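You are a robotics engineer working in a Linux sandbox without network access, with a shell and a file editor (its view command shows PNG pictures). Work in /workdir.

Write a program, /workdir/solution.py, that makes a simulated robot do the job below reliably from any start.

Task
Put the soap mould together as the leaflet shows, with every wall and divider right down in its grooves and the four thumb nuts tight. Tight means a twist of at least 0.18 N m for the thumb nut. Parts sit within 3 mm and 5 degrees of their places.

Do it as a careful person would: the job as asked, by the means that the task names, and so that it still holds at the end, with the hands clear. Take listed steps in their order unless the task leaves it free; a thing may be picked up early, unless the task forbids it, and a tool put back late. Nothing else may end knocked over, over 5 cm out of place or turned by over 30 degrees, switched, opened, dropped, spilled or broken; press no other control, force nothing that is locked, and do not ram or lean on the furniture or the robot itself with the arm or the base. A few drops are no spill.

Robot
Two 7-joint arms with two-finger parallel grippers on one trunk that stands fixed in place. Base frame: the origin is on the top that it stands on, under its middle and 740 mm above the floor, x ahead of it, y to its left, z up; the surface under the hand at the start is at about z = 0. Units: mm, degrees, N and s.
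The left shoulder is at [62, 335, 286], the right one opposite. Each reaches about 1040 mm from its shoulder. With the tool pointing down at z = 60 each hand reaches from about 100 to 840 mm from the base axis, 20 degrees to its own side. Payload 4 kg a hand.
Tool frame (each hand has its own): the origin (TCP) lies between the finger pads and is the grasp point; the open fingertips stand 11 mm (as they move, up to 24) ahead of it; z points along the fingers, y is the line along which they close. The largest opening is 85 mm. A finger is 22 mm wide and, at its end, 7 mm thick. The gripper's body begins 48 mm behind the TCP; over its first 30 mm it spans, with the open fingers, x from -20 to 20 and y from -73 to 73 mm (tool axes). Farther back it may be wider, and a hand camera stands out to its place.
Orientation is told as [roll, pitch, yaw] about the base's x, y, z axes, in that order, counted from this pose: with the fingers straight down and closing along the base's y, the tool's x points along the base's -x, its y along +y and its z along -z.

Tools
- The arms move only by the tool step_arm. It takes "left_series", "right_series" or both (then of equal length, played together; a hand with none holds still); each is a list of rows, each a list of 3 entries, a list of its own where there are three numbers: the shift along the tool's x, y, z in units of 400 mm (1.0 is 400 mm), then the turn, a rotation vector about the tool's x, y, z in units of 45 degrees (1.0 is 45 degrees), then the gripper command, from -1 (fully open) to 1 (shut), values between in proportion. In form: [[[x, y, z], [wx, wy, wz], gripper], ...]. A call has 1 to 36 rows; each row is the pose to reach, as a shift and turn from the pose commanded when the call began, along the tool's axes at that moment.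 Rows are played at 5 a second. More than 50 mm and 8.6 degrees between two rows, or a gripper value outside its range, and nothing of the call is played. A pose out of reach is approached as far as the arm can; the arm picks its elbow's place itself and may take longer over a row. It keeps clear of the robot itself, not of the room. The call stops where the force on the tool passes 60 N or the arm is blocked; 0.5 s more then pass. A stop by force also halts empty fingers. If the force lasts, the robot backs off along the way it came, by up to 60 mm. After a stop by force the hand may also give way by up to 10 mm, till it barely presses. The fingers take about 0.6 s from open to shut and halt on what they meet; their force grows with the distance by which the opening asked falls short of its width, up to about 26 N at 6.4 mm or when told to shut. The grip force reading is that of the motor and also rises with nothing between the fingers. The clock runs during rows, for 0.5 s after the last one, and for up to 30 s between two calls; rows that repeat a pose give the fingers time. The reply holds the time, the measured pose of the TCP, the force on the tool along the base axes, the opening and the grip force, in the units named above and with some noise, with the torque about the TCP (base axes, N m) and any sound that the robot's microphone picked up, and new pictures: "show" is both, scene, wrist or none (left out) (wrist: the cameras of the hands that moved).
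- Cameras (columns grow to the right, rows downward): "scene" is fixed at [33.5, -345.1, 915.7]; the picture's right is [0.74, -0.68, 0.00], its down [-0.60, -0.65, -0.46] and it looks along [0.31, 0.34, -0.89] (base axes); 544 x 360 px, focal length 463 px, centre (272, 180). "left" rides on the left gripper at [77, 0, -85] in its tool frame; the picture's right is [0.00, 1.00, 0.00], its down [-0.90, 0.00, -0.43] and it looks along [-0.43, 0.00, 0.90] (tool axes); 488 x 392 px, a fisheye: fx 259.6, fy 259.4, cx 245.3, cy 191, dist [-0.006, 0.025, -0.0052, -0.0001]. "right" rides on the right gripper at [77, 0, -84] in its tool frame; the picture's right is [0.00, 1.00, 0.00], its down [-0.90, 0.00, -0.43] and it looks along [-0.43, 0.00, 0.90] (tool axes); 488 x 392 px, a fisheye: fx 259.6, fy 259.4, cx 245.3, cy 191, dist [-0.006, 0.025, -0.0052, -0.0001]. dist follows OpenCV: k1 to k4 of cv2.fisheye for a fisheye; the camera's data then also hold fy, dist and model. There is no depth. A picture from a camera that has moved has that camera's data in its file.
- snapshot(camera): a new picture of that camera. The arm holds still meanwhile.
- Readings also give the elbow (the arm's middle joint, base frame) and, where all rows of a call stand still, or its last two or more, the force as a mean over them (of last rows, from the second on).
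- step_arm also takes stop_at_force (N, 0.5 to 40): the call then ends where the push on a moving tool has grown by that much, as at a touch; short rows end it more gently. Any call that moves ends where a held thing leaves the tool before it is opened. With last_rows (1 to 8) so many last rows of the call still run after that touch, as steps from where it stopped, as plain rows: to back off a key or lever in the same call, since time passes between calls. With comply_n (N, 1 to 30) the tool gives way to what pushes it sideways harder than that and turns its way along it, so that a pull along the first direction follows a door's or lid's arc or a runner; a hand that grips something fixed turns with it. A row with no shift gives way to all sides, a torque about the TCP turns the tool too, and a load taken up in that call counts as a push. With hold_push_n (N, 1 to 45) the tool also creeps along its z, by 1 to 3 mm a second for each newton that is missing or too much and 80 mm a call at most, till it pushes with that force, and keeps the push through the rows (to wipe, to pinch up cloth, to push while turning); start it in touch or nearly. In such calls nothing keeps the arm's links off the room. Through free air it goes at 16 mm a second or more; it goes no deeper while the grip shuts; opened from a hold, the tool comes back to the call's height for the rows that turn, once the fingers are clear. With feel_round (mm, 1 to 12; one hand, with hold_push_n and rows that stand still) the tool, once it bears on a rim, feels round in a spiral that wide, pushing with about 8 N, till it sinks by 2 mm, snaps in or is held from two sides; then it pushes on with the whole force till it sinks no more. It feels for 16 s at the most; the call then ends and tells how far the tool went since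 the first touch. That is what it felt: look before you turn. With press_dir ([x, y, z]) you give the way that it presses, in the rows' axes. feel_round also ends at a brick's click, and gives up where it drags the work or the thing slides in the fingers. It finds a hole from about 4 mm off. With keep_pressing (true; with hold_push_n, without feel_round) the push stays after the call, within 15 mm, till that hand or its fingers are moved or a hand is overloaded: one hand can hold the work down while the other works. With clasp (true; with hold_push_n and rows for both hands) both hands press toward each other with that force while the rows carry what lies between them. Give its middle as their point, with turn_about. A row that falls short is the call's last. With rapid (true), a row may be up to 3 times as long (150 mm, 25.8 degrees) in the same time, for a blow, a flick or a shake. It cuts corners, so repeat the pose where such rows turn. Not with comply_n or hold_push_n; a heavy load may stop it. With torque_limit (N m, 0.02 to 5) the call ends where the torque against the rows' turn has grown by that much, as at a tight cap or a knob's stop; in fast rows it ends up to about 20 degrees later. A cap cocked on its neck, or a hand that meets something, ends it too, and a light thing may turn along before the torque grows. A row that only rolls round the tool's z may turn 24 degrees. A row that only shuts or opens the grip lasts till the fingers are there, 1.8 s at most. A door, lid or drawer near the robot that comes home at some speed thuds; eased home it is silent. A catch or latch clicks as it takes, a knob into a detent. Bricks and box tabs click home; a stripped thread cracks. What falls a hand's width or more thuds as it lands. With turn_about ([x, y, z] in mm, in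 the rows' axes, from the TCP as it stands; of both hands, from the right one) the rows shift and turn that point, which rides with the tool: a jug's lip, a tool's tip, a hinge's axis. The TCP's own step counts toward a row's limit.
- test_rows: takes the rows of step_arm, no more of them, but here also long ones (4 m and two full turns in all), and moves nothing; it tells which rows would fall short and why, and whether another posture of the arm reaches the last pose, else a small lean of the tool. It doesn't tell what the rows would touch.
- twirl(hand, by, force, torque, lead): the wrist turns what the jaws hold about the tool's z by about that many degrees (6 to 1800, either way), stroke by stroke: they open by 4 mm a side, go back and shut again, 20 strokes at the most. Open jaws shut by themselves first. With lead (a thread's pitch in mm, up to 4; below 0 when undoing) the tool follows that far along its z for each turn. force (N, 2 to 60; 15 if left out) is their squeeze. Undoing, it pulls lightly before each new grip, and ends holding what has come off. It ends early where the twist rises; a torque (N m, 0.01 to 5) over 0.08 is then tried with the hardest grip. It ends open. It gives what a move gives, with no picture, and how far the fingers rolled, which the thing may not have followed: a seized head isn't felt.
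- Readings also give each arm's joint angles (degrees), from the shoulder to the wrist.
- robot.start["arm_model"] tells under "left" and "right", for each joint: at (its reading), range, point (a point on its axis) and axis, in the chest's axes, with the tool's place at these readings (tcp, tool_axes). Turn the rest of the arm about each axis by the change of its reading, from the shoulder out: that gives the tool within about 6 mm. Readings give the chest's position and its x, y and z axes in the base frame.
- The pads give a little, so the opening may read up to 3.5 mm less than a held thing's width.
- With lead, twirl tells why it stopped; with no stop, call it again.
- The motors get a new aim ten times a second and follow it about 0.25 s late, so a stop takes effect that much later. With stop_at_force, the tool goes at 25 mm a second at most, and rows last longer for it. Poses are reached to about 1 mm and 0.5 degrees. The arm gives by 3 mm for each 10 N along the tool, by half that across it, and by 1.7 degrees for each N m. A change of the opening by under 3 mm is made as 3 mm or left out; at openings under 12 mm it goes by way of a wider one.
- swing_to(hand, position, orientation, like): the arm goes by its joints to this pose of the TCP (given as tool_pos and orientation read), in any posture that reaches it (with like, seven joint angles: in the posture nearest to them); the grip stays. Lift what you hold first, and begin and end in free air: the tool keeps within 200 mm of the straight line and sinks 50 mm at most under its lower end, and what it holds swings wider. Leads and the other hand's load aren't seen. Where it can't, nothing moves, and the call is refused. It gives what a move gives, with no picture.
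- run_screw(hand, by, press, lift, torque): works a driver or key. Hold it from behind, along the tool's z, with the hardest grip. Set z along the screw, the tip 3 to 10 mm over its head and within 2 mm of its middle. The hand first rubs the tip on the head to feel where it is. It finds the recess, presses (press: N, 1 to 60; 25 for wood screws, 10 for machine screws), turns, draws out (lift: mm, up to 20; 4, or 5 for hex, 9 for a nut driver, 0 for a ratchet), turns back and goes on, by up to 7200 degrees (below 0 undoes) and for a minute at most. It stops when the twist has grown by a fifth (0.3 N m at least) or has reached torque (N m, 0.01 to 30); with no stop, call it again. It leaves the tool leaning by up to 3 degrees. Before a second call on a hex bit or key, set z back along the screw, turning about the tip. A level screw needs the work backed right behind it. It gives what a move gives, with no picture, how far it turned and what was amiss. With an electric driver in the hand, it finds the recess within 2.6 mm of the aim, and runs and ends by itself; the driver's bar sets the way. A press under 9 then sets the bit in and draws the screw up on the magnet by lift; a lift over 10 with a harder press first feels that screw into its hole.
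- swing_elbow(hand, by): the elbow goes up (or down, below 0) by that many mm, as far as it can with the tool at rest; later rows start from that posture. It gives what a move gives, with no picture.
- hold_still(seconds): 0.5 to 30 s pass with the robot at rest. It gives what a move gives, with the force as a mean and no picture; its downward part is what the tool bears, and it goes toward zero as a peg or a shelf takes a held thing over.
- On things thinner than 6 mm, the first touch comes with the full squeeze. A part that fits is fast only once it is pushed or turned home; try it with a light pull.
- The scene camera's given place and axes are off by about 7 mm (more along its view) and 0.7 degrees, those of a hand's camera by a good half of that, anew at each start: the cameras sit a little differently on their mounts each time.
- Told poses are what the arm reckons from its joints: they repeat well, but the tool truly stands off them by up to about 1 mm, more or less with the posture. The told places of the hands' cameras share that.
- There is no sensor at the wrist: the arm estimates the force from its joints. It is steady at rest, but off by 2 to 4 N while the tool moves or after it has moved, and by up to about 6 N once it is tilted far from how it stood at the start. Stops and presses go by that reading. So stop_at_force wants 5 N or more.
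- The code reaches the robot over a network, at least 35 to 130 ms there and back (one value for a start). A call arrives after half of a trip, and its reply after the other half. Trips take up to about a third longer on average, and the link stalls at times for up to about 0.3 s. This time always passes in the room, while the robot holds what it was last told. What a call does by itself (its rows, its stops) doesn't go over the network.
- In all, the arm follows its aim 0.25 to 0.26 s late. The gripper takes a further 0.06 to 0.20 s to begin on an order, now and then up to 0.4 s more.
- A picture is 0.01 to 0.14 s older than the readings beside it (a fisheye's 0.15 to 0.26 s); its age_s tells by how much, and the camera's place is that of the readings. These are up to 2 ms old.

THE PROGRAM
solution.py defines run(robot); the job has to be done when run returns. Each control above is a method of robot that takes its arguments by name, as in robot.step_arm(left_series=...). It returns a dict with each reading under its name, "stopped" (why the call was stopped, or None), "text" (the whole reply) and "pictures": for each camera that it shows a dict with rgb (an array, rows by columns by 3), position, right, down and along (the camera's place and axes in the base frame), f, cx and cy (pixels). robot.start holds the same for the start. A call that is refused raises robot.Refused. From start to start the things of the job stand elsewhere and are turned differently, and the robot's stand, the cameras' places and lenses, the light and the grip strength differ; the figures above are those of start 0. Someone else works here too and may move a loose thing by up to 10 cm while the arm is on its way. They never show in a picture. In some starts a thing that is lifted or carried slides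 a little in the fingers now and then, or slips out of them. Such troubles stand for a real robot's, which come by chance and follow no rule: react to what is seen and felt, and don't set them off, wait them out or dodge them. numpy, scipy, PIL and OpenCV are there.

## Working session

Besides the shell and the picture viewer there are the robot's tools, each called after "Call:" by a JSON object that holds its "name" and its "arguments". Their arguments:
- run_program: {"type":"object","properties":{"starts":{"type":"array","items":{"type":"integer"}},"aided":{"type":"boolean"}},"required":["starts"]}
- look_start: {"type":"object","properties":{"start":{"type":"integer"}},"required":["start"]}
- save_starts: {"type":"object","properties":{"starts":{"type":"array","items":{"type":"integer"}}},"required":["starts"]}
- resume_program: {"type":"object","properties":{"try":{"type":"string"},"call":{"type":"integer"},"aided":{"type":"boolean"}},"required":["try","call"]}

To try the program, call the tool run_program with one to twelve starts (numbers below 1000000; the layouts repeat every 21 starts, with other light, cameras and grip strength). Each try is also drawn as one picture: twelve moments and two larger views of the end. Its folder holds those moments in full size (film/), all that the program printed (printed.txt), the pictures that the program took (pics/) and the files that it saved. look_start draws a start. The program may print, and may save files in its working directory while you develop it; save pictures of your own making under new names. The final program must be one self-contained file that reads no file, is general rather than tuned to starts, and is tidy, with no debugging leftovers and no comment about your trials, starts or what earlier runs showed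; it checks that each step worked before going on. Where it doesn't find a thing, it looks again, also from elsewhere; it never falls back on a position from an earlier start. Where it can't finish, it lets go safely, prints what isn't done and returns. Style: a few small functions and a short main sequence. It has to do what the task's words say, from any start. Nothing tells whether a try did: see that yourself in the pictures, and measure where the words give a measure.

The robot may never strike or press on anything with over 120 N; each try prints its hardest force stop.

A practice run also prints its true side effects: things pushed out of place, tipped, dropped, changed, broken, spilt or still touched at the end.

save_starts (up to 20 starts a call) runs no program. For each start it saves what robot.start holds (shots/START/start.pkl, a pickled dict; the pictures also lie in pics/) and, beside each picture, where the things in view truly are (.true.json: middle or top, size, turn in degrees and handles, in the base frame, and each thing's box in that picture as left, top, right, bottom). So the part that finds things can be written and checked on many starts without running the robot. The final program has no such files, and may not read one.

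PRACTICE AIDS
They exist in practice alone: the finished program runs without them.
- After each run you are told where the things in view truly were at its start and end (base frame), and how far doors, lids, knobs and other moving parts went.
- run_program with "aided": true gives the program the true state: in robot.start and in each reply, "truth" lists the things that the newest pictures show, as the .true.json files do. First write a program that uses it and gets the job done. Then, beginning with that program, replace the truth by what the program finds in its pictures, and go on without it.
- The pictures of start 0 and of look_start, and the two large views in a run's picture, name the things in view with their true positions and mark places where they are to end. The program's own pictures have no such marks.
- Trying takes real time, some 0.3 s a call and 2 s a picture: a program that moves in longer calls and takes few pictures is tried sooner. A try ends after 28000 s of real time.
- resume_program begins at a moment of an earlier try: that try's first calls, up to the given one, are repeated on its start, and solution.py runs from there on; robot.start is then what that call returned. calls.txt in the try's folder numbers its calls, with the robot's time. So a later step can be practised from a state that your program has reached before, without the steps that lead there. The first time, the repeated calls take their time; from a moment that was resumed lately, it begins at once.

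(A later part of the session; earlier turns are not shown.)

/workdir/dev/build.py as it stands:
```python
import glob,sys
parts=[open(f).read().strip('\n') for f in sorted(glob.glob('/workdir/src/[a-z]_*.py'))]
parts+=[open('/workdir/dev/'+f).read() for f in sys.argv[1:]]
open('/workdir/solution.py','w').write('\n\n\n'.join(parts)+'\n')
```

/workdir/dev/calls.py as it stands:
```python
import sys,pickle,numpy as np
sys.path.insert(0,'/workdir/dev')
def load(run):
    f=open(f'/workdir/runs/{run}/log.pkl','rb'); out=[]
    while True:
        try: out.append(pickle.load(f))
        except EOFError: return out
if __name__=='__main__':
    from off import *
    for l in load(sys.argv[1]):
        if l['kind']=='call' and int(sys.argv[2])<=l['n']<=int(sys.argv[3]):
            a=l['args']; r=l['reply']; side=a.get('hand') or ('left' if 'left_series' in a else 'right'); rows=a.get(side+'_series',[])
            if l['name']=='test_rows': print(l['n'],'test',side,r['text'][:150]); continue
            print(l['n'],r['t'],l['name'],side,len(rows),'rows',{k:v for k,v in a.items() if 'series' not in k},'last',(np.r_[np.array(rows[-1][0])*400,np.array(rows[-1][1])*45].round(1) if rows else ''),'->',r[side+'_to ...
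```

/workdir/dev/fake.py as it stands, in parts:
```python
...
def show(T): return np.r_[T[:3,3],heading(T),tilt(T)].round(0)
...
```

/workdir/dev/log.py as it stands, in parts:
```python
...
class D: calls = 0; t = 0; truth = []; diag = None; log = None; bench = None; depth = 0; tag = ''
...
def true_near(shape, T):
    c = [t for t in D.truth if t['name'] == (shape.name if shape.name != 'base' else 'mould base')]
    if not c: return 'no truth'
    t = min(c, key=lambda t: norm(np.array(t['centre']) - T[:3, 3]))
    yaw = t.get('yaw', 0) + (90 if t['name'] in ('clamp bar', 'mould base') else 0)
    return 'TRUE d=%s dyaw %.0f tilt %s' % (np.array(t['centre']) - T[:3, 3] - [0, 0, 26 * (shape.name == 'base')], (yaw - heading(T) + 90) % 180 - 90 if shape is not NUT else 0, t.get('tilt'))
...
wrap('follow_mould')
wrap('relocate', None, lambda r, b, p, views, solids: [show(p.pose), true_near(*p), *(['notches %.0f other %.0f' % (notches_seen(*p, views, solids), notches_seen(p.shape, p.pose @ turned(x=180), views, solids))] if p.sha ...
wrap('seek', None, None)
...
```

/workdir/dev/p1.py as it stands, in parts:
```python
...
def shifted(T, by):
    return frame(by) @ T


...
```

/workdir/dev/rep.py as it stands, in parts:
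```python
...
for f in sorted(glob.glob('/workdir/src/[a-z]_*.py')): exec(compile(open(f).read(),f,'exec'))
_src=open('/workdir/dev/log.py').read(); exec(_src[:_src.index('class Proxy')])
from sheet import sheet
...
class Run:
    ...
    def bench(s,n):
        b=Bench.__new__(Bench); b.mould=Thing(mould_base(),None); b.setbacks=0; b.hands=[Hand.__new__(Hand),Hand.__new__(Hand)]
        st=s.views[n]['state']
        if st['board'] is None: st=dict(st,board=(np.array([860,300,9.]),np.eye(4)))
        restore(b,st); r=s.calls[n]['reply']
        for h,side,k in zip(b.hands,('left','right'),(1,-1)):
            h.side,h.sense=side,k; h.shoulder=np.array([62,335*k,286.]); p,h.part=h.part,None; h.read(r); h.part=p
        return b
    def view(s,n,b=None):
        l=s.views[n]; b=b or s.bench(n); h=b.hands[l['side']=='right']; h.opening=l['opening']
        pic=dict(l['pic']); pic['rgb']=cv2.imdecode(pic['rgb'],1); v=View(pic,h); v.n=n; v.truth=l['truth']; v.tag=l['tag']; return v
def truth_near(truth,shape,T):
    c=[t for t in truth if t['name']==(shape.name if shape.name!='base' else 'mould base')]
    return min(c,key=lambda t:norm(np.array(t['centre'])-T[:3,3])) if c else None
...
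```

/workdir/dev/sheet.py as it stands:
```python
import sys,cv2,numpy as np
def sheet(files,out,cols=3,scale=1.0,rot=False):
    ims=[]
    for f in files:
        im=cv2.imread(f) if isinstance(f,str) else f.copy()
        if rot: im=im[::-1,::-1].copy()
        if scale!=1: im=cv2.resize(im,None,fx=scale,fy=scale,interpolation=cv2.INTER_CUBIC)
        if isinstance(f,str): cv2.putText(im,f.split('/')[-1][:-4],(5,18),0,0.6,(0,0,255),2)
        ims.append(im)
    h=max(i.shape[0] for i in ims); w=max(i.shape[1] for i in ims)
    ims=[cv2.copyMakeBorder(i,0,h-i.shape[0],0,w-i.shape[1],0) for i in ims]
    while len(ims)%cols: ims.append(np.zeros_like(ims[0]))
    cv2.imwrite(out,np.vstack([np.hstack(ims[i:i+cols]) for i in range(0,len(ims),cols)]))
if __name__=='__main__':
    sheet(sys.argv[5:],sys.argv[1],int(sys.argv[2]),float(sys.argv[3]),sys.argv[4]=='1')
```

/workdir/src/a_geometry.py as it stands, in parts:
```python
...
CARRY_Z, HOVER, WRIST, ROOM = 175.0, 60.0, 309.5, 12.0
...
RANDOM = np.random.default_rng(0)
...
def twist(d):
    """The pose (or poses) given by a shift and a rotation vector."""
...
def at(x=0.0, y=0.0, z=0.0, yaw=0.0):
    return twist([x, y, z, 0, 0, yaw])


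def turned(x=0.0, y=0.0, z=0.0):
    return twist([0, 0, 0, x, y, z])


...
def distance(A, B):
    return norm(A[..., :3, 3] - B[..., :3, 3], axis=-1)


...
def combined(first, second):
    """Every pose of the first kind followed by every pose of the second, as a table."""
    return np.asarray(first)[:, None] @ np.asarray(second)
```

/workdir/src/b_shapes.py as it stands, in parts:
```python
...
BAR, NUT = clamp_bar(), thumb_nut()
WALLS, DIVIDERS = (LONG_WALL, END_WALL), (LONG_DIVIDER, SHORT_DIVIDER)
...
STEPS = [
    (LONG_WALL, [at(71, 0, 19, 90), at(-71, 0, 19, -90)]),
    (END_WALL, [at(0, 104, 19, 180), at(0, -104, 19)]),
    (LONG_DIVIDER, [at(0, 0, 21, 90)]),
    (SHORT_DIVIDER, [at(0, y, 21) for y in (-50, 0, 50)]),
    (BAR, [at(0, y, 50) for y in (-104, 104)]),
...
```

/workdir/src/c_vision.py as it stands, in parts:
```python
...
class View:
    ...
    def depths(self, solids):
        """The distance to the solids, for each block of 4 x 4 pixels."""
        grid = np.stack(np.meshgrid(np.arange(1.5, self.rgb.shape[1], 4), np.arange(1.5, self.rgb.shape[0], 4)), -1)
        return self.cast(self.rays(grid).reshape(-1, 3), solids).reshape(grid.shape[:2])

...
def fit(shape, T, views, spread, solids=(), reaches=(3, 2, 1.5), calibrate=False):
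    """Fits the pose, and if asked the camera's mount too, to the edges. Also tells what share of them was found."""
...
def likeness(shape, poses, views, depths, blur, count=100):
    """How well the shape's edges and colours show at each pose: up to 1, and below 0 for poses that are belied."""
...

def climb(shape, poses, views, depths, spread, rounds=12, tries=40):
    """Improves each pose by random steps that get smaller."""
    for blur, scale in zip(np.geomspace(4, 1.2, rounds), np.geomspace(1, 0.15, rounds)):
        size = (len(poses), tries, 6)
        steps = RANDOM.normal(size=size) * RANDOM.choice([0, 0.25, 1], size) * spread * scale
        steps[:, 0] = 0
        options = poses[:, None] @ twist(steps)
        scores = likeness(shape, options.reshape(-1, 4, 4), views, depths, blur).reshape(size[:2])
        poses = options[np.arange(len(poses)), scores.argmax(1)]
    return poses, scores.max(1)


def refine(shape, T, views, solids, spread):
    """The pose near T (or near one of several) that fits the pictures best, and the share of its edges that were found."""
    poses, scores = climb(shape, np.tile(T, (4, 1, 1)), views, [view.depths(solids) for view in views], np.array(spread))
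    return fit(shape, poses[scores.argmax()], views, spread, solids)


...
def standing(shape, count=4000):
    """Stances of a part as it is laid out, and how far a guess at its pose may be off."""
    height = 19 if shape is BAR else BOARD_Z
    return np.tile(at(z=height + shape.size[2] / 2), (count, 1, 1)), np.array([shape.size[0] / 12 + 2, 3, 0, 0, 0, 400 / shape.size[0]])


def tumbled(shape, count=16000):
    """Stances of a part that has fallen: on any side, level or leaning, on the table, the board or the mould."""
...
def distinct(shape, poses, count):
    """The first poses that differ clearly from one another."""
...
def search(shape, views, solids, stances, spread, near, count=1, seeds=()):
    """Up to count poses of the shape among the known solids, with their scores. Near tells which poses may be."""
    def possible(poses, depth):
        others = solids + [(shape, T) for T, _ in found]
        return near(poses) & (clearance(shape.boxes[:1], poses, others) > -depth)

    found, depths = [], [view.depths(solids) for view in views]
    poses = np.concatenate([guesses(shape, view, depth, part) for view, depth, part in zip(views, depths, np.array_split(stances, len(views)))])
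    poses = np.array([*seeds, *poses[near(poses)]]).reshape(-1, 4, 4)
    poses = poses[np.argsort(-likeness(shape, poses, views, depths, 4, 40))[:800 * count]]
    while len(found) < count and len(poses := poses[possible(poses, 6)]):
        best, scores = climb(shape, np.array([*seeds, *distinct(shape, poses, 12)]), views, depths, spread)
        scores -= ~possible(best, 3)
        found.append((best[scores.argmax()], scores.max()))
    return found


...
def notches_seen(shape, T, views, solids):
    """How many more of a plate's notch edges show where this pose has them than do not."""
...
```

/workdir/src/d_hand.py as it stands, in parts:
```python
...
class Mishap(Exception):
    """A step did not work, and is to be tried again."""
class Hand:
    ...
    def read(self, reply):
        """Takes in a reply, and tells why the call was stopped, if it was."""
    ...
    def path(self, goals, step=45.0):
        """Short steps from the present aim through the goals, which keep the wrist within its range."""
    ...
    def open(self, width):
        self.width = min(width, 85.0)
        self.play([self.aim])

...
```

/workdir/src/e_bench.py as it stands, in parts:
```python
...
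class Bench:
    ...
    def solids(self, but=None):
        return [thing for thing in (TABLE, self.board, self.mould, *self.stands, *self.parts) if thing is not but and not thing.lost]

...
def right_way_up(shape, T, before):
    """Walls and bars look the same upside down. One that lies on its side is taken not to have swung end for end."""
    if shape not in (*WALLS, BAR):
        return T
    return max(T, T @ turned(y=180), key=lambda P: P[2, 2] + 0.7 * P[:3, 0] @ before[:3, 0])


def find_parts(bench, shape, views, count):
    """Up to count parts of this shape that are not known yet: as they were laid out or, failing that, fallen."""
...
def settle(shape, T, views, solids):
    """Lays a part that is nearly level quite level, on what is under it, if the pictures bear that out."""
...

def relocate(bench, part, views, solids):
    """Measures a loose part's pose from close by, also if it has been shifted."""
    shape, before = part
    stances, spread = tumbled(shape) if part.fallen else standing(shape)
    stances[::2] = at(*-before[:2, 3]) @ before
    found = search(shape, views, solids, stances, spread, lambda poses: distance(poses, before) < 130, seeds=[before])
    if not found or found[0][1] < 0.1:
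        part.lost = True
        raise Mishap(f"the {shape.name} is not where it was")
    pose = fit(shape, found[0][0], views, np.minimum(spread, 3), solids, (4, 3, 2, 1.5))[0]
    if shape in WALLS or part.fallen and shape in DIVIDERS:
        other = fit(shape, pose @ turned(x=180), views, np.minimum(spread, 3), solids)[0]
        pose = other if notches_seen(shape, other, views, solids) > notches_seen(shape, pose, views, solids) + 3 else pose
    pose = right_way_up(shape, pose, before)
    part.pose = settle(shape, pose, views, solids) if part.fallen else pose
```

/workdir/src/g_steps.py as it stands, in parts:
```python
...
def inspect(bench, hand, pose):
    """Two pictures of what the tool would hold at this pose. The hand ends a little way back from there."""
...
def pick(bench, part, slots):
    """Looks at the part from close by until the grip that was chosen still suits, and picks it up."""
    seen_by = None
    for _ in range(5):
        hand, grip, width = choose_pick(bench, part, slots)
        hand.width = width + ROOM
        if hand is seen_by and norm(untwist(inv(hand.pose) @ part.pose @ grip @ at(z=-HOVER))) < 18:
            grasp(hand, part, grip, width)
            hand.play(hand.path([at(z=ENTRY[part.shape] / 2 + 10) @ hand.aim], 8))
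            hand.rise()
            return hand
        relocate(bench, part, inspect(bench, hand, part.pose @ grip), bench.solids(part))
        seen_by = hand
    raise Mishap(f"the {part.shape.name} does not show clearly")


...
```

```bash
cd /workdir && cat > dev/rl.py <<'E'
import sys; sys.path.insert(0,'/workdir/dev')
exec(open('/workdir/dev/rep.py').read())
import re
for name in sys.argv[1:]:
    R=Run(name); txt=open(f'/workdir/runs/{name}/diag.txt').read().split('\n')
    for i,l in enumerate(txt):
        m=re.search(r'-> search (\w+ \w+) \[(\d+), (\d+)\]',l)
        if not m or R.views[int(m[2])]['tag']!='pick': continue
        a,c=int(m[2]),int(m[3]); b=R.bench(c); views=[R.view(a,b),R.view(c,b)]
        goal=views[1].tool@at(z=HOVER)
        part=min([p for p in b.parts if p.shape.name==m[1]],key=lambda p:distance(p.pose,goal))
        if not part.fallen and '-a' not in sys.argv and part.shape is not NUT: continue
        shape,before=part; solids=b.solids(part); D.truth=views[1].truth
        stances,spread=tumbled(shape) if part.fallen else standing(shape)
        stances[::2]=at(*-before[:2,3])@before
        loc,q=refine(shape,before,views,solids,np.minimum(spread,3))
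        found=search(shape,views,solids,stances,spread,lambda P:distance(P,before)<130,seeds=[before])
        g,gq=fit(shape,found[0][0],views,np.minimum(spread,3),solids,(4,3,2,1.5))
        dep=[v.depths(solids) for v in views]
        print(name,c,shape.name,'F'*part.fallen,'| local q %.2f l %.2f'%(q,likeness(shape,loc[None],views,dep,1.2)[0]),true_near(shape,loc)[5:],'| global q %.2f l %.2f'%(gq,found[0][1]),true_near(shape,g)[5:],flush=True)
E
(python3 dev/rl.py 012_start0 012_start1 012_start2 012_start3 > /tmp/a.txt 2>&1 & python3 dev/rl.py 012_start7 012_start9 012_start13 012_start16 > /tmp/b.txt 2>&1; wait); cat /tmp/a.txt /tmp/b.txt | sed -E 's/ +/ /g' | cut -c5-200
```

```text
start0 70 long wall F | local q 0.74 l 0.46 d=[-4.7 -1. -0.6] dyaw 0 tilt 0 | global q 0.42 l 0.29 d=[-69.4 -23.3 -71.4] dyaw -7 tilt 0
start0 75 long wall F | local q 0.46 l 0.08 d=[ 2.2 -72.8 -7.5] dyaw 1 tilt 0 | global q 0.74 l 0.26 d=[ 0.6 -0.2 -3.2] dyaw 1 tilt 0
start0 80 long wall F | local q 0.44 l 0.26 d=[ 0.5 2.7 -7.4] dyaw 0 tilt 0 | global q 0.46 l 0.33 d=[ 0.7 -0.4 -7.1] dyaw 0 tilt 0
start0 123 long wall F | local q 0.90 l 0.61 d=[ 0.5 -1.2 -0.6] dyaw -0 tilt 90 | global q 0.90 l 0.66 d=[ 0.5 -1.2 -0.6] dyaw -0 tilt 90
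start1 109 long wall F | local q 0.80 l 0.50 d=[-0.2 0.5 0.3] dyaw -0 tilt 1 | global q 0.82 l -0.43 d=[-0.2 0.4 0.4] dyaw -0 tilt 1
start1 114 long wall F | local q 0.43 l 0.16 d=[-1.6 30.6 -0.3] dyaw -0 tilt 1 | global q 0.82 l 0.47 d=[-0.5 0.4 0.4] dyaw -0 tilt 1
start1 119 long wall F | local q 0.82 l 0.48 d=[-0.2 0.4 0.1] dyaw -0 tilt 1 | global q 0.58 l 0.43 d=[-48.9 27.4 23.5] dyaw -2 tilt 1
start1 124 long wall F | local q 0.46 l 0.15 d=[-0.5 50. 0. ] dyaw -0 tilt 1 | global q 0.55 l 0.34 d=[ 0.9 -55.9 2.9] dyaw -0 tilt 1
start1 129 long wall F | local q 0.81 l 0.54 d=[-0.1 0.5 -0.4] dyaw -0 tilt 1 | global q 0.81 l 0.48 d=[-0.1 0.5 -0.4] dyaw -0 tilt 1
start1 135 long wall F | local q 0.42 l 0.17 d=[ 0.1 47.5 -0.5] dyaw -0 tilt 1 | global q 0.53 l 0.37 d=[-49.4 2.9 23.7] dyaw 0 tilt 1
start1 140 long wall F | local q 0.82 l 0.51 d=[-0.2 0.4 0.2] dyaw -0 tilt 1 | global q 0.59 l 0.32 d=[ 0.7 -49.3 2.6] dyaw -0 tilt 1
start1 154 long wall F | local q 0.44 l 0.13 d=[ 124.7 -219.4 13.3] dyaw -0 tilt 0 | global q 0.57 l 0.12 d=[ 124.4 -300.1 13.2] dyaw 1 tilt 0
start1 159 long wall F | local q 0.23 l -0.15 d=[ 127.6 -274.4 14. ] dyaw 1 tilt 0 | global q 0.28 l -0.00 d=[ 127.2 -192.3 12.6] dyaw 1 tilt 0
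start1 173 long wall F | local q 0.36 l -0.14 d=[ -0.7 -4.6 -64.5] dyaw 0 tilt 0 | global q 0.54 l 0.12 d=[ 13.5 58.6 -63.9] dyaw 0 tilt 0
start1 178 long wall F | local q 0.37 l -0.17 d=[ 4.9 78.2 -61.7] dyaw 0 tilt 0 | global q 0.50 l 0.17 d=[ 47.5 134. -61.6] dyaw -90 tilt 1
start1 183 long wall F | local q 0.34 l -0.04 d=[ 30.6 20.5 -49.8] dyaw 1 tilt 1 | global q 0.44 l 0.24 d=[ -1.1 -54. -52. ] dyaw 0 tilt 0
start1 188 long wall F | local q 0.45 l 0.14 d=[-1. 32.7 0.1] dyaw -0 tilt 1 | global q 0.59 l 0.47 d=[ 1.3 -68.7 3.3] dyaw -0 tilt 1
start1 193 long wall F | local q 0.82 l 0.51 d=[-0.1 0.5 0.2] dyaw -0 tilt 1 | global q 0.63 l 0.41 d=[-1.3 26.5 0.4] dyaw -0 tilt 1
start1 199 long wall F | local q 0.37 l 0.06 d=[ -47.5 -108.5 21.9] dyaw -0 tilt 1 | global q 0.53 l 0.17 d=[-19.1 1.5 0. ] dyaw -8 tilt 1
start1 213 long wall F | local q 0.69 l 0.43 d=[0.5 0.6 0.2] dyaw -0 tilt 1 | global q 0.82 l 0.38 d=[-0.1 0.7 0.2] dyaw -0 tilt 1
start1 218 long wall F | local q 0.32 l -0.10 d=[-0. 97.3 -2.1] dyaw -0 tilt 1 | global q 0.17 l -0.11 d=[-17.9 -5.7 -13.8] dyaw 14 tilt 1
start1 223 long wall F | local q 0.73 l 0.52 d=[0.5 0.5 0.2] dyaw -0 tilt 1 | global q 0.55 l 0.29 d=[ 1.4 -102.7 1.3] dyaw -0 tilt 1
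start1 228 long wall F | local q 0.47 l 0.05 d=[-2.3 48.1 -0.7] dyaw -0 tilt 1 | global q 0.85 l 0.48 d=[-0.4 0.4 0.9] dyaw -0 tilt 1
start1 233 long wall F | local q 0.74 l 0.54 d=[0.5 0.5 0.3] dyaw -0 tilt 1 | global q 0.49 l 0.24 d=[ 1.3 -94.1 2.1] dyaw -0 tilt 1
start2 288 thumb nut F | local q 0.88 l 0.56 d=[ 1.7 0.1 -1.1] dyaw 0 tilt 0 | global q 0.87 l 0.58 d=[ 1.7 0.1 -1.2] dyaw 0 tilt 0
start2 329 thumb nut F | local q 0.90 l 0.47 d=[ 1.6 0.1 -1.3] dyaw 0 tilt 0 | global q 0.90 l 0.50 d=[ 1.6 0.1 -1.2] dyaw 0 tilt 0
start2 370 thumb nut F | local q 0.91 l 0.73 d=[ 1.5 0.2 -1.1] dyaw 0 tilt 0 | global q 0.89 l 0.75 d=[ 1.5 0.2 -1.1] dyaw 0 tilt 0
start2 411 thumb nut F | local q 0.86 l 0.74 d=[-0.9 0.8 -1.5] dyaw 0 tilt 0 | global q 0.88 l 0.74 d=[-0.7 0.9 -1.5] dyaw 0 tilt 0
start3 145 end wall F | local q 0.92 l 0.19 d=[-0.4 0.1 -1.7] dyaw -0 tilt 1 | global q 0.92 l 0.18 d=[-0.4 0.1 -1.7] dyaw -0 tilt 1
start13 316 thumb nut F | local q 0.87 l 0.49 d=[-0.6 0. -0.7] dyaw 0 tilt 0 | global q 0.88 l 0.57 d=[-0.6 -0. -0.6] dyaw 0 tilt 0
start13 357 thumb nut F | local q 0.90 l 0.73 d=[-1.5 -0.4 -0.1] dyaw 0 tilt 0 | global q 0.89 l 0.81 d=[-1.6 -0.4 -0. ] dyaw 0 tilt 0
start13 398 thumb nut F | local q 0.93 l 0.69 d=[-1.5 -0.5 -0.7] dyaw 0 tilt 0 | global q 0.92 l 0.71 d=[-1.6 -0.6 -0.8] dyaw 0 tilt 0
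```

```bash
cd /workdir && python3 - <<'E'
import re
s=open('src/c_vision.py').read()
old=s[s.index('def climb('):s.index('def refine(')]
new='''def best_of(shape, options, views, depths, blur):
    """The likeliest pose in each row of a table, and its score."""
    scores = likeness(shape, options.reshape(-1, 4, 4), views, depths, blur).reshape(options.shape[:2])
    return options[np.arange(len(options)), scores.argmax(1)], scores.max(1)


def climb(shape, poses, views, depths, spread, rounds=12, tries=40):
    """Improves each pose by random steps that get smaller."""
    for blur, scale in zip(np.geomspace(4, 1.2, rounds), np.geomspace(1, 0.15, rounds)):
        size = (len(poses), tries, 6)
        steps = RANDOM.normal(size=size) * RANDOM.choice([0, 0.25, 1], size) * spread * scale
        steps[:, 0] = 0
        poses, scores = best_of(shape, poses[:, None] @ twist(steps), views, depths, blur)
    return poses, scores


'''
s=s.replace(old,new)
old='''        best, scores = climb(shape, np.array([*seeds, *distinct(shape, poses, 12)]), views, depths, spread)
'''
new='''        best, _ = climb(shape, np.array([*seeds, *distinct(shape, poses, 12)]), views, depths, spread, 6)
        best, _ = best_of(shape, combined(best, slides), views, depths, 2.5)
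        best, scores = climb(shape, best, views, depths, np.r_[4, spread[1:]], 10)
'''
assert old in s
s=s.replace(old,new)
s=s.replace('''    found, depths = [], [view.depths(solids) for view in views]
''','''    found, depths = [], [view.depths(solids) for view in views]
    slides = [at(x=share * shape.size[0]) for share in np.linspace(-0.5, 0.5, 81)]
''')
open('src/c_vision.py','w').write(s)
E
(python3 dev/rl.py 012_start0 012_start1 012_start2 012_start3 > /tmp/a.txt 2>&1 & sed -i 's/for name in sys.argv\[1:\]:/for name in [a for a in sys.argv[1:] if a[0]!="-"]:/' dev/rl.py; python3 dev/rl.py -a 012_start7 012_start13 > /tmp/b.txt 2>&1; wait); cat /tmp/a.txt /tmp/b.txt | sed -E 's/ +/ /g; s/ dyaw -?0 tilt [01]//g' | cut -c5-200
```

```text
start0 70 long wall F | local q 0.74 l 0.46 d=[-4.7 -1. -0.6] | global q 0.38 l 0.27 d=[-67.8 -14.1 -72.5] dyaw -7 tilt 0
start0 75 long wall F | local q 0.46 l 0.06 d=[ 2.3 -73.4 -8.1] dyaw 1 tilt 0 | global q 0.60 l 0.26 d=[ 1.6 18. -9.3] dyaw 1 tilt 0
start0 80 long wall F | local q 0.61 l 0.29 d=[ 0.9 -0.5 -6.3] | global q 0.50 l 0.31 d=[ 0.8 -0.4 -6.5]
start0 123 long wall F | local q 0.90 l 0.61 d=[ 0.5 -1.2 -0.6] dyaw -0 tilt 90 | global q 0.88 l 0.67 d=[ 0.5 -1.4 -1.2] dyaw -0 tilt 90
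start1 109 long wall F | local q 0.81 l 0.49 d=[-0.2 0.5 0.3] | global q 0.49 l 0.28 d=[ -0.3 -116.4 -2.7]
start1 114 long wall F | local q 0.43 l 0.14 d=[-1.6 30.8 0.1] | global q 0.82 l 0.54 d=[-0.5 0.4 0.4]
start1 119 long wall F | local q 0.75 l 0.53 d=[0.5 0.4 0.3] | global q 0.58 l 0.51 d=[-48.8 38.9 23.6] dyaw -1 tilt 1
start1 124 long wall F | local q 0.46 l 0.15 d=[-0.5 50. -0. ] | global q 0.58 l 0.45 d=[ 1.5 10.1 0.7]
start1 129 long wall F | local q 0.81 l 0.54 d=[-0.1 0.5 -0.4] | global q 0.58 l 0.40 d=[-48.1 26. 21.5] dyaw -1 tilt 1
start1 135 long wall F | local q 0.45 l 0.13 d=[-0.8 50.1 -0.9] | global q 0.74 l 0.60 d=[-0.6 0.3 0.1]
start1 140 long wall F | local q 0.81 l 0.51 d=[-0.2 0.4 0.2] | global q 0.68 l 0.45 d=[-1.5 24.8 1.1]
start1 154 long wall F | local q 0.47 l 0.03 d=[ 126.5 -221.8 16.9] dyaw 4 tilt 0 | global q 0.71 l 0.13 d=[ 130.9 -187.1 25.2]
start1 159 long wall F | local q 0.23 l -0.16 d=[ 127.8 -281.7 14.4] dyaw 1 tilt 0 | global q 0.35 l 0.04 d=[ 122.8 -236.6 7. ] dyaw -1 tilt 0
start1 173 long wall F | local q 0.42 l -0.05 d=[ -0.4 -10.8 -54. ] | global q 0.36 l 0.16 d=[ 17.6 100.1 -32.8]
start1 178 long wall F | local q 0.19 l -0.18 d=[ 18.3 82.7 -63.1] dyaw 6 tilt 0 | global q 0.48 l 0.09 d=[ 63.6 133.6 -57.1] dyaw 90 tilt 1
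start1 183 long wall F | local q 0.29 l -0.11 d=[ 30.8 15.4 -50.2] | global q 0.78 l 0.57 d=[-0.5 0.2 -0.2] dyaw -20 tilt 1
start1 188 long wall F | local q 0.37 l 0.06 d=[-0.8 31.6 -0.6] | global q 0.67 l 0.40 d=[-0.9 0.6 1.2]
start1 193 long wall F | local q 0.82 l 0.51 d=[-0.1 0.5 0.2] | global q 0.40 l 0.29 d=[ 0.5 45.9 -14.4] dyaw -35 tilt 1
start1 199 long wall F | local q 0.35 l -0.05 d=[ -47.5 -108.9 22.7] dyaw -1 tilt 1 | global q 0.31 l -0.07 d=[ -66.5 -114.8 31.4] dyaw 7 tilt 1
start1 213 long wall F | local q 0.63 l 0.28 d=[ 0.9 -1. -0.9] | global q 0.82 l 0.40 d=[-0.1 0.7 0.2]
start1 218 long wall F | local q 0.35 l -0.09 d=[ 0. 97.9 -2.1] | global q 0.80 l 0.48 d=[-0.7 0.5 0.2]
start1 223 long wall F | local q 0.73 l 0.51 d=[0.5 0.5 0.2] | global q 0.57 l 0.29 d=[ 1.4 -102.7 1.3]
start1 228 long wall F | local q 0.47 l 0.06 d=[-2.4 44.8 -0.5] | global q 0.40 l 0.23 d=[-48.7 95.1 24.7] dyaw 3 tilt 1
start1 233 long wall F | local q 0.80 l 0.49 d=[-0.2 0.5 0.2] | global q 0.93 l -0.14 d=[-40. 58.3 46.8] dyaw 1 tilt 1
start2 288 thumb nut F | local q 0.89 l 0.55 d=[ 1.7 0.1 -1.2] | global q 0.88 l 0.56 d=[ 1.7 0.1 -1.1]
start2 329 thumb nut F | local q 0.88 l 0.45 d=[ 1.7 0.1 -1.2] | global q 0.89 l 0.50 d=[ 1.7 0.1 -1.2]
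start2 370 thumb nut F | local q 0.90 l 0.73 d=[ 1.5 0.2 -1.1] | global q 0.90 l 0.75 d=[ 1.5 0.2 -1.1]
start2 411 thumb nut F | local q 0.87 l 0.74 d=[-0.8 0.9 -1.5] | global q 0.89 l 0.76 d=[-0.7 1. -1.7]
start3 145 end wall F | local q 0.86 l 0.13 d=[-0.2 -0.2 -0.3] | global q 0.85 l 0.23 d=[-0.1 0.2 -1.8]
start7 44 long wall | local q 0.84 l 0.48 d=[-0.7 0.1 -0. ] | global q 0.84 l 0.51 d=[-0.7 0.1 -0. ]
start7 68 long wall | local q 0.81 l 0.48 d=[-0.2 0.1 -0. ] | global q 0.81 l 0.49 d=[-0.2 0.1 -0. ]
start7 93 end wall | local q 0.74 l 0.12 d=[-0.8 0.9 -0. ] | global q 0.74 l 0.15 d=[-0.9 0.9 -0. ]
start7 118 end wall | local q 0.90 l 0.47 d=[-0.7 1. -0. ] | global q 0.90 l 0.52 d=[-0.6 1. -0. ]
start7 143 long divider | local q 0.78 l 0.60 d=[0.2 0.3 0. ] | global q 0.77 l 0.67 d=[0.2 0.3 0. ]
start7 167 short divider | local q 0.92 l 0.65 d=[-0.5 0.4 -0. ] | global q 0.91 l 0.70 d=[-0.5 0.4 -0. ]
start7 192 short divider | local q 0.88 l 0.66 d=[ 2.4 -0.3 -0. ] | global q 0.89 l 0.67 d=[ 2.4 -0.3 -0. ]
start7 216 short divider | local q 0.91 l 0.68 d=[ 2.3 -0.1 -0. ] | global q 0.91 l 0.72 d=[ 2.2 -0.1 -0. ]
start7 240 clamp bar | local q 0.80 l 0.70 d=[ 2.1 -0.9 -0. ] | global q 0.80 l 0.72 d=[ 2.1 -0.9 -0. ]
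start7 265 clamp bar | local q 0.84 l 0.69 d=[ 1.8 -1. -0. ] | global q 0.85 l 0.73 d=[ 1.8 -1. -0. ]
start7 288 clamp bar | local q 0.41 l 0.05 d=[ 1.5 0.9 -10.1] | global q 0.38 l -0.12 d=[ 58.6 -94.6 -10.1]
start13 44 long wall | local q 0.88 l 0.49 d=[-0.2 0.1 -0. ] | global q 0.87 l 0.53 d=[-0.2 0.1 -0. ]
start13 69 long wall | local q 0.51 l 0.06 d=[-198.4 89.8 12. ] | global q 0.51 l 0.39 d=[-199.3 -41.7 12. ]
start13 74 long wall | local q 0.36 l 0.08 d=[-200. -43.5 12. ] | global q 0.38 l 0.27 d=[-159.4 105.3 -0. ] dyaw -90 tilt 0
start13 79 long wall | local q 0.33 l 0.04 d=[-159.7 60.8 0. ] dyaw -90 tilt 0 | global q 0.34 l 0.17 d=[-160.1 -28.3 0. ] dyaw -90 tilt 0
start13 84 long wall | local q 0.29 l -0.05 d=[-159.7 -43.7 0. ] dyaw -90 tilt 0 | global q 0.24 l 0.07 d=[-159.6 -15.2 0. ] dyaw -90 tilt 0
start13 98 long wall | local q 0.87 l 0.50 d=[-0.4 -0.1 -0. ] | global q 0.87 l 0.54 d=[-0.4 -0.1 -0. ]
start13 122 end wall | local q 0.80 l 0.05 d=[1.6 0.2 0. ] | global q 0.81 l 0.11 d=[1.6 0.2 0. ]
start13 146 end wall | local q 0.86 l 0.51 d=[0.4 0.4 0. ] | global q 0.86 l 0.56 d=[0.4 0.4 0. ]
start13 170 long divider | local q 0.73 l 0.67 d=[-0.8 0. -0. ] | global q 0.73 l 0.73 d=[-0.8 0. -0. ]
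start13 194 short divider | local q 0.92 l 0.59 d=[-0.9 0. -0. ] | global q 0.92 l 0.65 d=[-0.9 0. -0. ]
start13 219 short divider | local q 0.89 l 0.60 d=[-1.4 -0.3 -0. ] | global q 0.88 l 0.66 d=[-1.4 -0.3 -0. ]
start13 243 short divider | local q 0.91 l 0.66 d=[-1.2 -0.3 -0. ] | global q 0.91 l 0.69 d=[-1.2 -0.3 -0. ]
start13 267 clamp bar | local q 0.82 l 0.58 d=[-1.2 -0.2 -0. ] | global q 0.82 l 0.64 d=[-1.2 -0.2 -0. ]
start13 292 clamp bar | local q 0.88 l 0.68 d=[-1.1 -0.4 -0. ] | global q 0.87 l 0.73 d=[-1.1 -0.4 -0. ]
start13 316 thumb nut F | local q 0.89 l 0.50 d=[-0.7 0. -0.7] | global q 0.78 l 0.52 d=[ 0.4 -0.2 0.4]
start13 357 thumb nut F | local q 0.90 l 0.76 d=[-1.7 -0.3 0. ] | global q 0.91 l 0.77 d=[-1.6 -0.3 -0. ]
start13 398 thumb nut F | local q 0.91 l 0.68 d=[-1.5 -0.6 -0.9] | global q 0.91 l 0.76 d=[-1.5 -0.6 -0.8]
```

```bash
cd /workdir && python3 - <<'E'
s=open('src/e_bench.py').read()
old=s[s.index('def relocate('):]
new='''def measure(part, T, views, solids, spread):
    """Like refine, but also tries a plate with its notches on the other side."""
    shape, ways = part.shape, [refine(part.shape, T, views, solids, np.r_[4, spread[1:]])]
    if shape not in WALLS and not (part.fallen and shape in DIVIDERS):
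        return ways[0]
    ways.append(fit(shape, ways[0][0] @ turned(x=180), views, np.minimum(spread, 3), solids))
    return ways[int(notches_seen(shape, ways[1][0], views, solids) > notches_seen(shape, ways[0][0], views, solids) + 3)]


def relocate(bench, part, views):
    """Measures a loose part's pose from close by, also if it has been shifted."""
    (shape, before), solids = part, bench.solids(part)
    stances, spread = tumbled(shape) if part.fallen else standing(shape)
    ways = [measure(part, before, views, solids, spread)]
    if ways[0][1] < 0.7:
        stances[::2] = at(*-before[:2, 3]) @ before
        found = search(shape, views, solids, stances, spread, lambda poses: distance(poses, before) < 130, 2, [before])
        ways += [measure(part, T, views, solids, spread) for T, score in found if score > 0]
    pose, quality = max(ways, key=lambda way: way[1])
    if quality < 0.62 - 0.02 * bench.setbacks:
        part.lost = True
        raise Mishap(f"the {shape.name} is not where it was")
    pose = right_way_up(shape, pose, before)
    part.pose = settle(shape, pose, views, solids) if part.fallen else pose
'''
s=s.replace(old,new); open('src/e_bench.py','w').write(s)
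s=open('src/g_steps.py').read()
s=s.replace("relocate(bench, part, inspect(bench, hand, part.pose @ grip), bench.solids(part))","relocate(bench, part, inspect(bench, hand, part.pose @ grip))"); open('src/g_steps.py','w').write(s)
s=open('dev/log.py').read()
s=s.replace("""lambda r, b, p, views, solids: [show(p.pose), true_near(*p), *(['notches %.0f other %.0f' % (notches_seen(*p, views, solids), notches_seen(p.shape, p.pose @ turned(x=180), views, solids))]""","""lambda r, b, p, views: [show(p.pose), true_near(*p), *(['notches %.0f other %.0f' % (notches_seen(*p, views, b.solids(p)), notches_seen(p.shape, p.pose @ turned(x=180), views, b.solids(p)))]""")
open('dev/log.py','w').write(s)
E
grep -n "relocate" dev/fake.py; cat > /tmp/e.py <<'E'
exec(open('/workdir/dev/rep.py').read())
ims=[]
for name,ns in (('012_start7',(91,93,116,118)),('012_start13',(120,122)),('012_start7',(286,288))):
    R=Run(name)
    for n in ns:
        v=R.view(n); ims.append(v.rgb[...,::-1].copy())
cv2.imwrite('/workdir/v/t.png',np.vstack([np.hstack(ims[:4]),np.hstack(ims[4:])]))
E
python3 /tmp/e.py
```

```text
46:relocate=lambda *a:None
```

View /workdir/v/t.png

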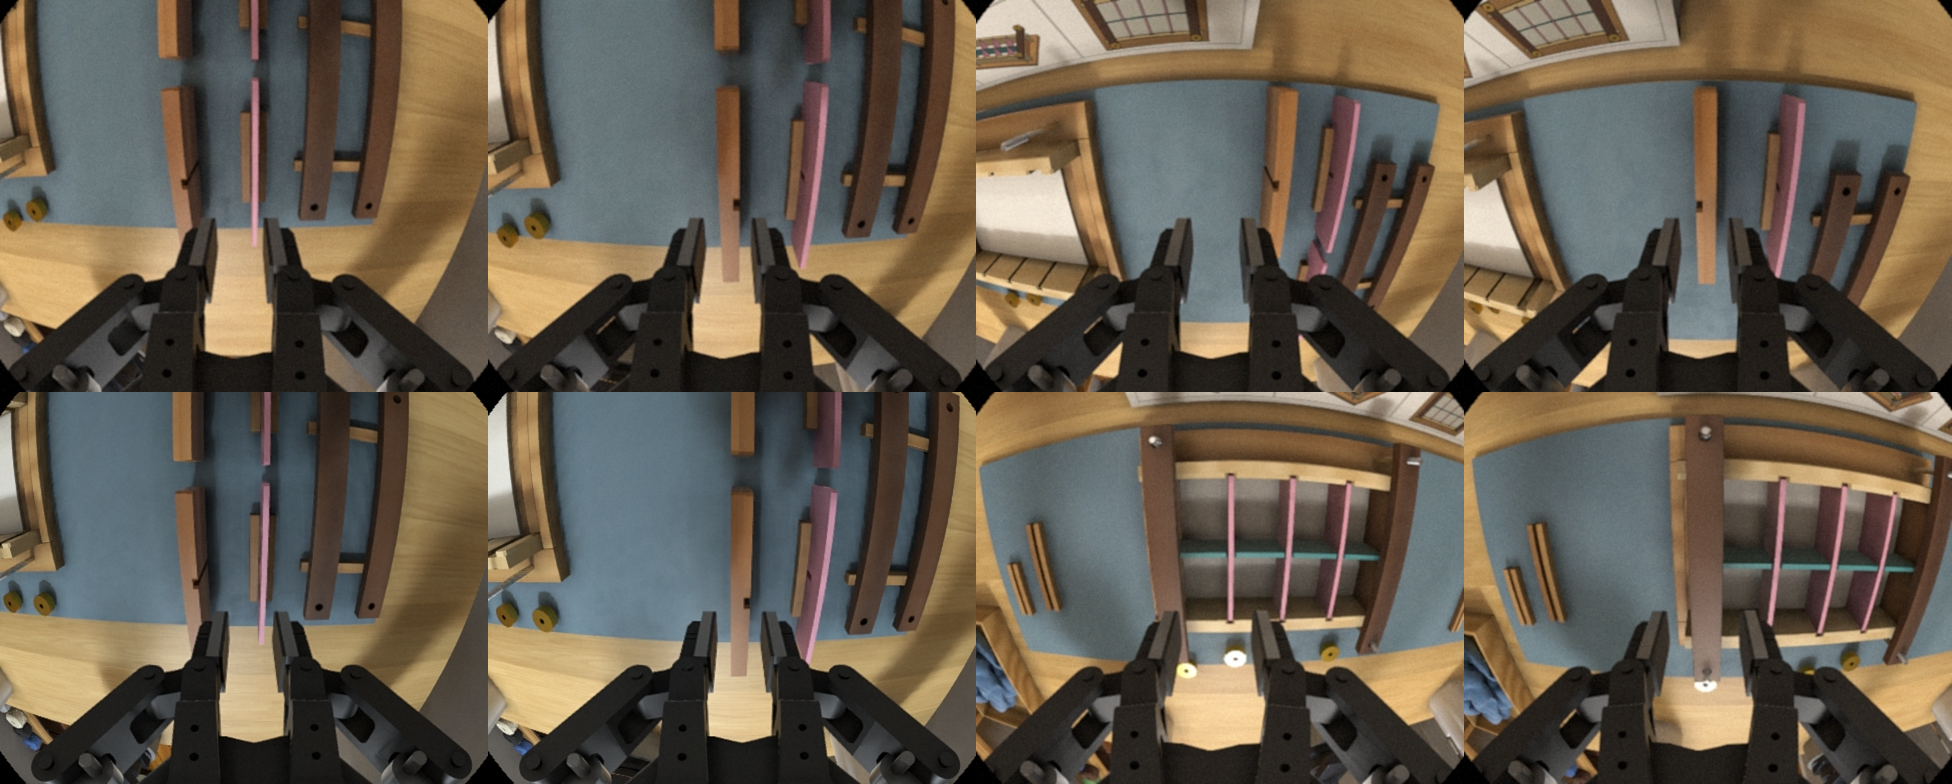

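```bash
cd /workdir && cat > dev/rl.py <<'E'
import sys; sys.path.insert(0,'/workdir/dev')
exec(open('/workdir/dev/rep.py').read())
import re
for name in [a for a in sys.argv[1:] if a[0]!='-']:
    R=Run(name); txt=open(f'/workdir/runs/{name}/diag.txt').read().split('\n')
    for i,l in enumerate(txt):
        m=re.search(r'-> search (\w+ \w+) \[(\d+), (\d+)\]',l)
        if not m or R.views[int(m[2])]['tag']!='pick': continue
        a,c=int(m[2]),int(m[3]); b=R.bench(c); views=[R.view(a,b),R.view(c,b)]
        goal=views[1].tool@at(z=HOVER)
        part=min([p for p in b.parts if p.shape.name==m[1]],key=lambda p:distance(p.pose,goal))
        if not part.fallen and '-a' not in sys.argv and part.shape is not NUT: continue
        D.truth=views[1].truth; t=time.process_time()
        try: relocate(b,part,views); r=true_near(*part)[5:]+' q %.2f'%fit(*part,views,np.zeros(6),b.solids(part),[1.5])[1]
        except Mishap as e: r='LOST'
        print(name,c,part.shape.name,'F'*part.fallen,r,'%.1fs'%(time.process_time()-t),flush=True)
E
cat > dev/sv.py <<'E'
import sys; sys.path.insert(0,'/workdir/dev')
exec(open('/workdir/dev/rep.py').read())
for name in sys.argv[1:]:
    R=Run(name); ns=sorted(R.views); n0=[n for n in ns if R.views[n]['tag']=='pick'][0]
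    b=R.bench(n0); views=[R.view(n,b) for n in ns[:10]]; D.truth=[t for v in views for t in v.truth]; b.parts=[]; b.stands=[]
    t=time.process_time(); _s=search; sc=[]
    def search(*a,**k):
        r=_s(*a,**k); sc.extend(s for _,s in r); return r
    for shape,slots in STEPS:
        sc.clear(); f=find_parts(b,shape,views,len(slots)); b.parts+=f
        print(name,shape.name,np.round(sc,2).tolist(),[round(float(norm(np.array(truth_near(D.truth,shape,p.pose)['centre'])-p.pose[:3,3])),1) for p in f],flush=True)
    search=_s; print('cpu',time.process_time()-t)
E
(python3 dev/rl.py 012_start0 012_start1 012_start2 012_start3 > /tmp/a.txt 2>&1 & python3 dev/sv.py 012_start13 012_start7 012_start1 012_start3 012_start9 > /tmp/b.txt 2>&1; wait); cat /tmp/a.txt /tmp/b.txt | sed -E 's/ +/ /g; s/ dyaw -?0 tilt [01]//g' | cut -c5-200
```

```text
start0 70 long wall F d=[-0.1 -0.9 -0. ] q 0.73 0.8s
start0 75 long wall F LOST 2.9s
start0 80 long wall F d=[-0.3 -0.6 -0. ] q 0.84 3.1s
start0 123 long wall F d=[ 0.8 -1.3 -0. ] dyaw -0 tilt 90 q 0.90 0.8s
start1 109 long wall F d=[0.6 0.3 0.6] q 0.72 0.7s
start1 114 long wall F LOST 2.7s
start1 119 long wall F d=[-0.2 0.4 0.2] q 0.82 0.7s
start1 124 long wall F LOST 2.4s
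start1 129 long wall F d=[-0.1 0.5 -0.4] q 0.81 0.7s
start1 135 long wall F d=[-0.6 0.7 -0.1] q 0.81 2.7s
start1 140 long wall F d=[-0.2 0.4 0.2] q 0.82 0.7s
start1 154 long wall F LOST 2.7s
start1 159 long wall F LOST 2.7s
start1 173 long wall F LOST 2.7s
start1 178 long wall F LOST 3.0s
start1 183 long wall F LOST 3.2s
start1 188 long wall F d=[ -1. -76.3 4.4] q 0.65 3.3s
start1 193 long wall F d=[-0.1 0.5 0.3] q 0.82 0.8s
start1 199 long wall F LOST 2.7s
start1 213 long wall F d=[-0.1 0.7 0.2] q 0.81 0.8s
start1 218 long wall F d=[0.3 0.6 0.2] q 0.72 2.8s
start1 223 long wall F d=[0.5 0.5 0.2] q 0.72 0.8s
start1 228 long wall F d=[-0.4 0.4 0.9] q 0.85 3.1s
start1 233 long wall F d=[-0.2 0.5 0.2] q 0.80 0.8s
start2 288 thumb nut F d=[ 2. 0. -0.] q 0.88 0.7s
start2 329 thumb nut F d=[ 2.1 0.2 -0. ] q 0.87 0.7s
start2 370 thumb nut F d=[ 1.7 0.7 -0. ] q 0.88 0.7s
start2 411 thumb nut F d=[-0.2 0.2 -0. ] q 0.88 0.7s
start3 145 end wall F d=[-0.4 0.1 -1.7] q 0.92 0.7s
start13 long wall [0.39, 0.33] [1.4, 0.8]
start13 end wall [0.46, 0.44] [1.5, 2.2]
start13 long divider [0.45] [1.3]
start13 short divider [0.62, 0.53, 0.51] [1.8, 1.8, 2.2]
start13 clamp bar [0.66, 0.66] [2.1, 2.0]
start13 thumb nut [0.65, 0.66, 0.6, 0.58] [1.2, 1.4, 1.5, 2.0]
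31.787235359000004
start7 long wall [0.36, 0.33] [0.6, 0.6]
start7 end wall [0.45, 0.42] [1.4, 0.3]
start7 long divider [0.43] [0.1]
start7 short divider [0.55, 0.47, 0.45] [0.5, 2.7, 2.3]
start7 clamp bar [0.67, 0.66] [1.9, 1.7]
start7 thumb nut [0.6, 0.57, 0.55, 0.45] [2.0, 1.5, 1.0, 2.3]
34.151330349
start1 long wall [0.41, 0.33] [0.9, 0.3]
start1 end wall [0.48, 0.45] [0.7, 1.0]
start1 long divider [0.45] [0.6]
start1 short divider [0.59, 0.49, 0.43] [0.2, 0.8, 1.8]
start1 clamp bar [0.68, 0.68] [1.0, 1.0]
start1 thumb nut [0.6, 0.59, 0.58, 0.54] [1.4, 1.5, 1.4, 1.5]
32.91130783
start3 long wall [0.4, 0.37] [1.0, 0.6]
start3 end wall [0.5, 0.27] [1.6, 0.9]
start3 long divider [0.34] [1.1]
start3 short divider [0.48, 0.45, 0.43] [1.0, 1.3, 2.1]
start3 clamp bar [0.63, 0.63] [1.4, 2.0]
start3 thumb nut [0.46, 0.44, 0.38, 0.42] [0.9, 1.6, 7.6, 0.8]
32.911714847
start9 long wall [0.33, 0.4] [0.2, 0.3]
start9 end wall [0.49, 0.49] [1.6, 1.6]
start9 long divider [0.49] [1.0]
start9 short divider [0.58, 0.5, 0.48] [0.9, 1.5, 1.9]
start9 clamp bar [0.63, 0.62] [1.5, 1.4]
start9 thumb nut [0.67, 0.65, 0.58, 0.42] [1.7, 0.4, 1.1, 5.1]
32.404115296000015
```

```bash
cd /workdir && python3 dev/fake.py 0 2>&1 | tail -3; python3 dev/build.py log.py && python3 -m pyflakes solution.py 2>&1 | head
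```

```text
    let go left [497. 245.  91. 166.   0.] roll -3 tilt 0
The mould is together and its nuts are tight.
t 929.799999999998 {'choose_pick': 9.7, 'choose_pick#': 32, 'choose_seat': 0.1, 'choose_seat#': 16, 'choose_spot': 2.7, 'choose_spot#': 2, 'tighten': 0.1, 'tighten#': 4}
python3.13: No module named pyflakes
```

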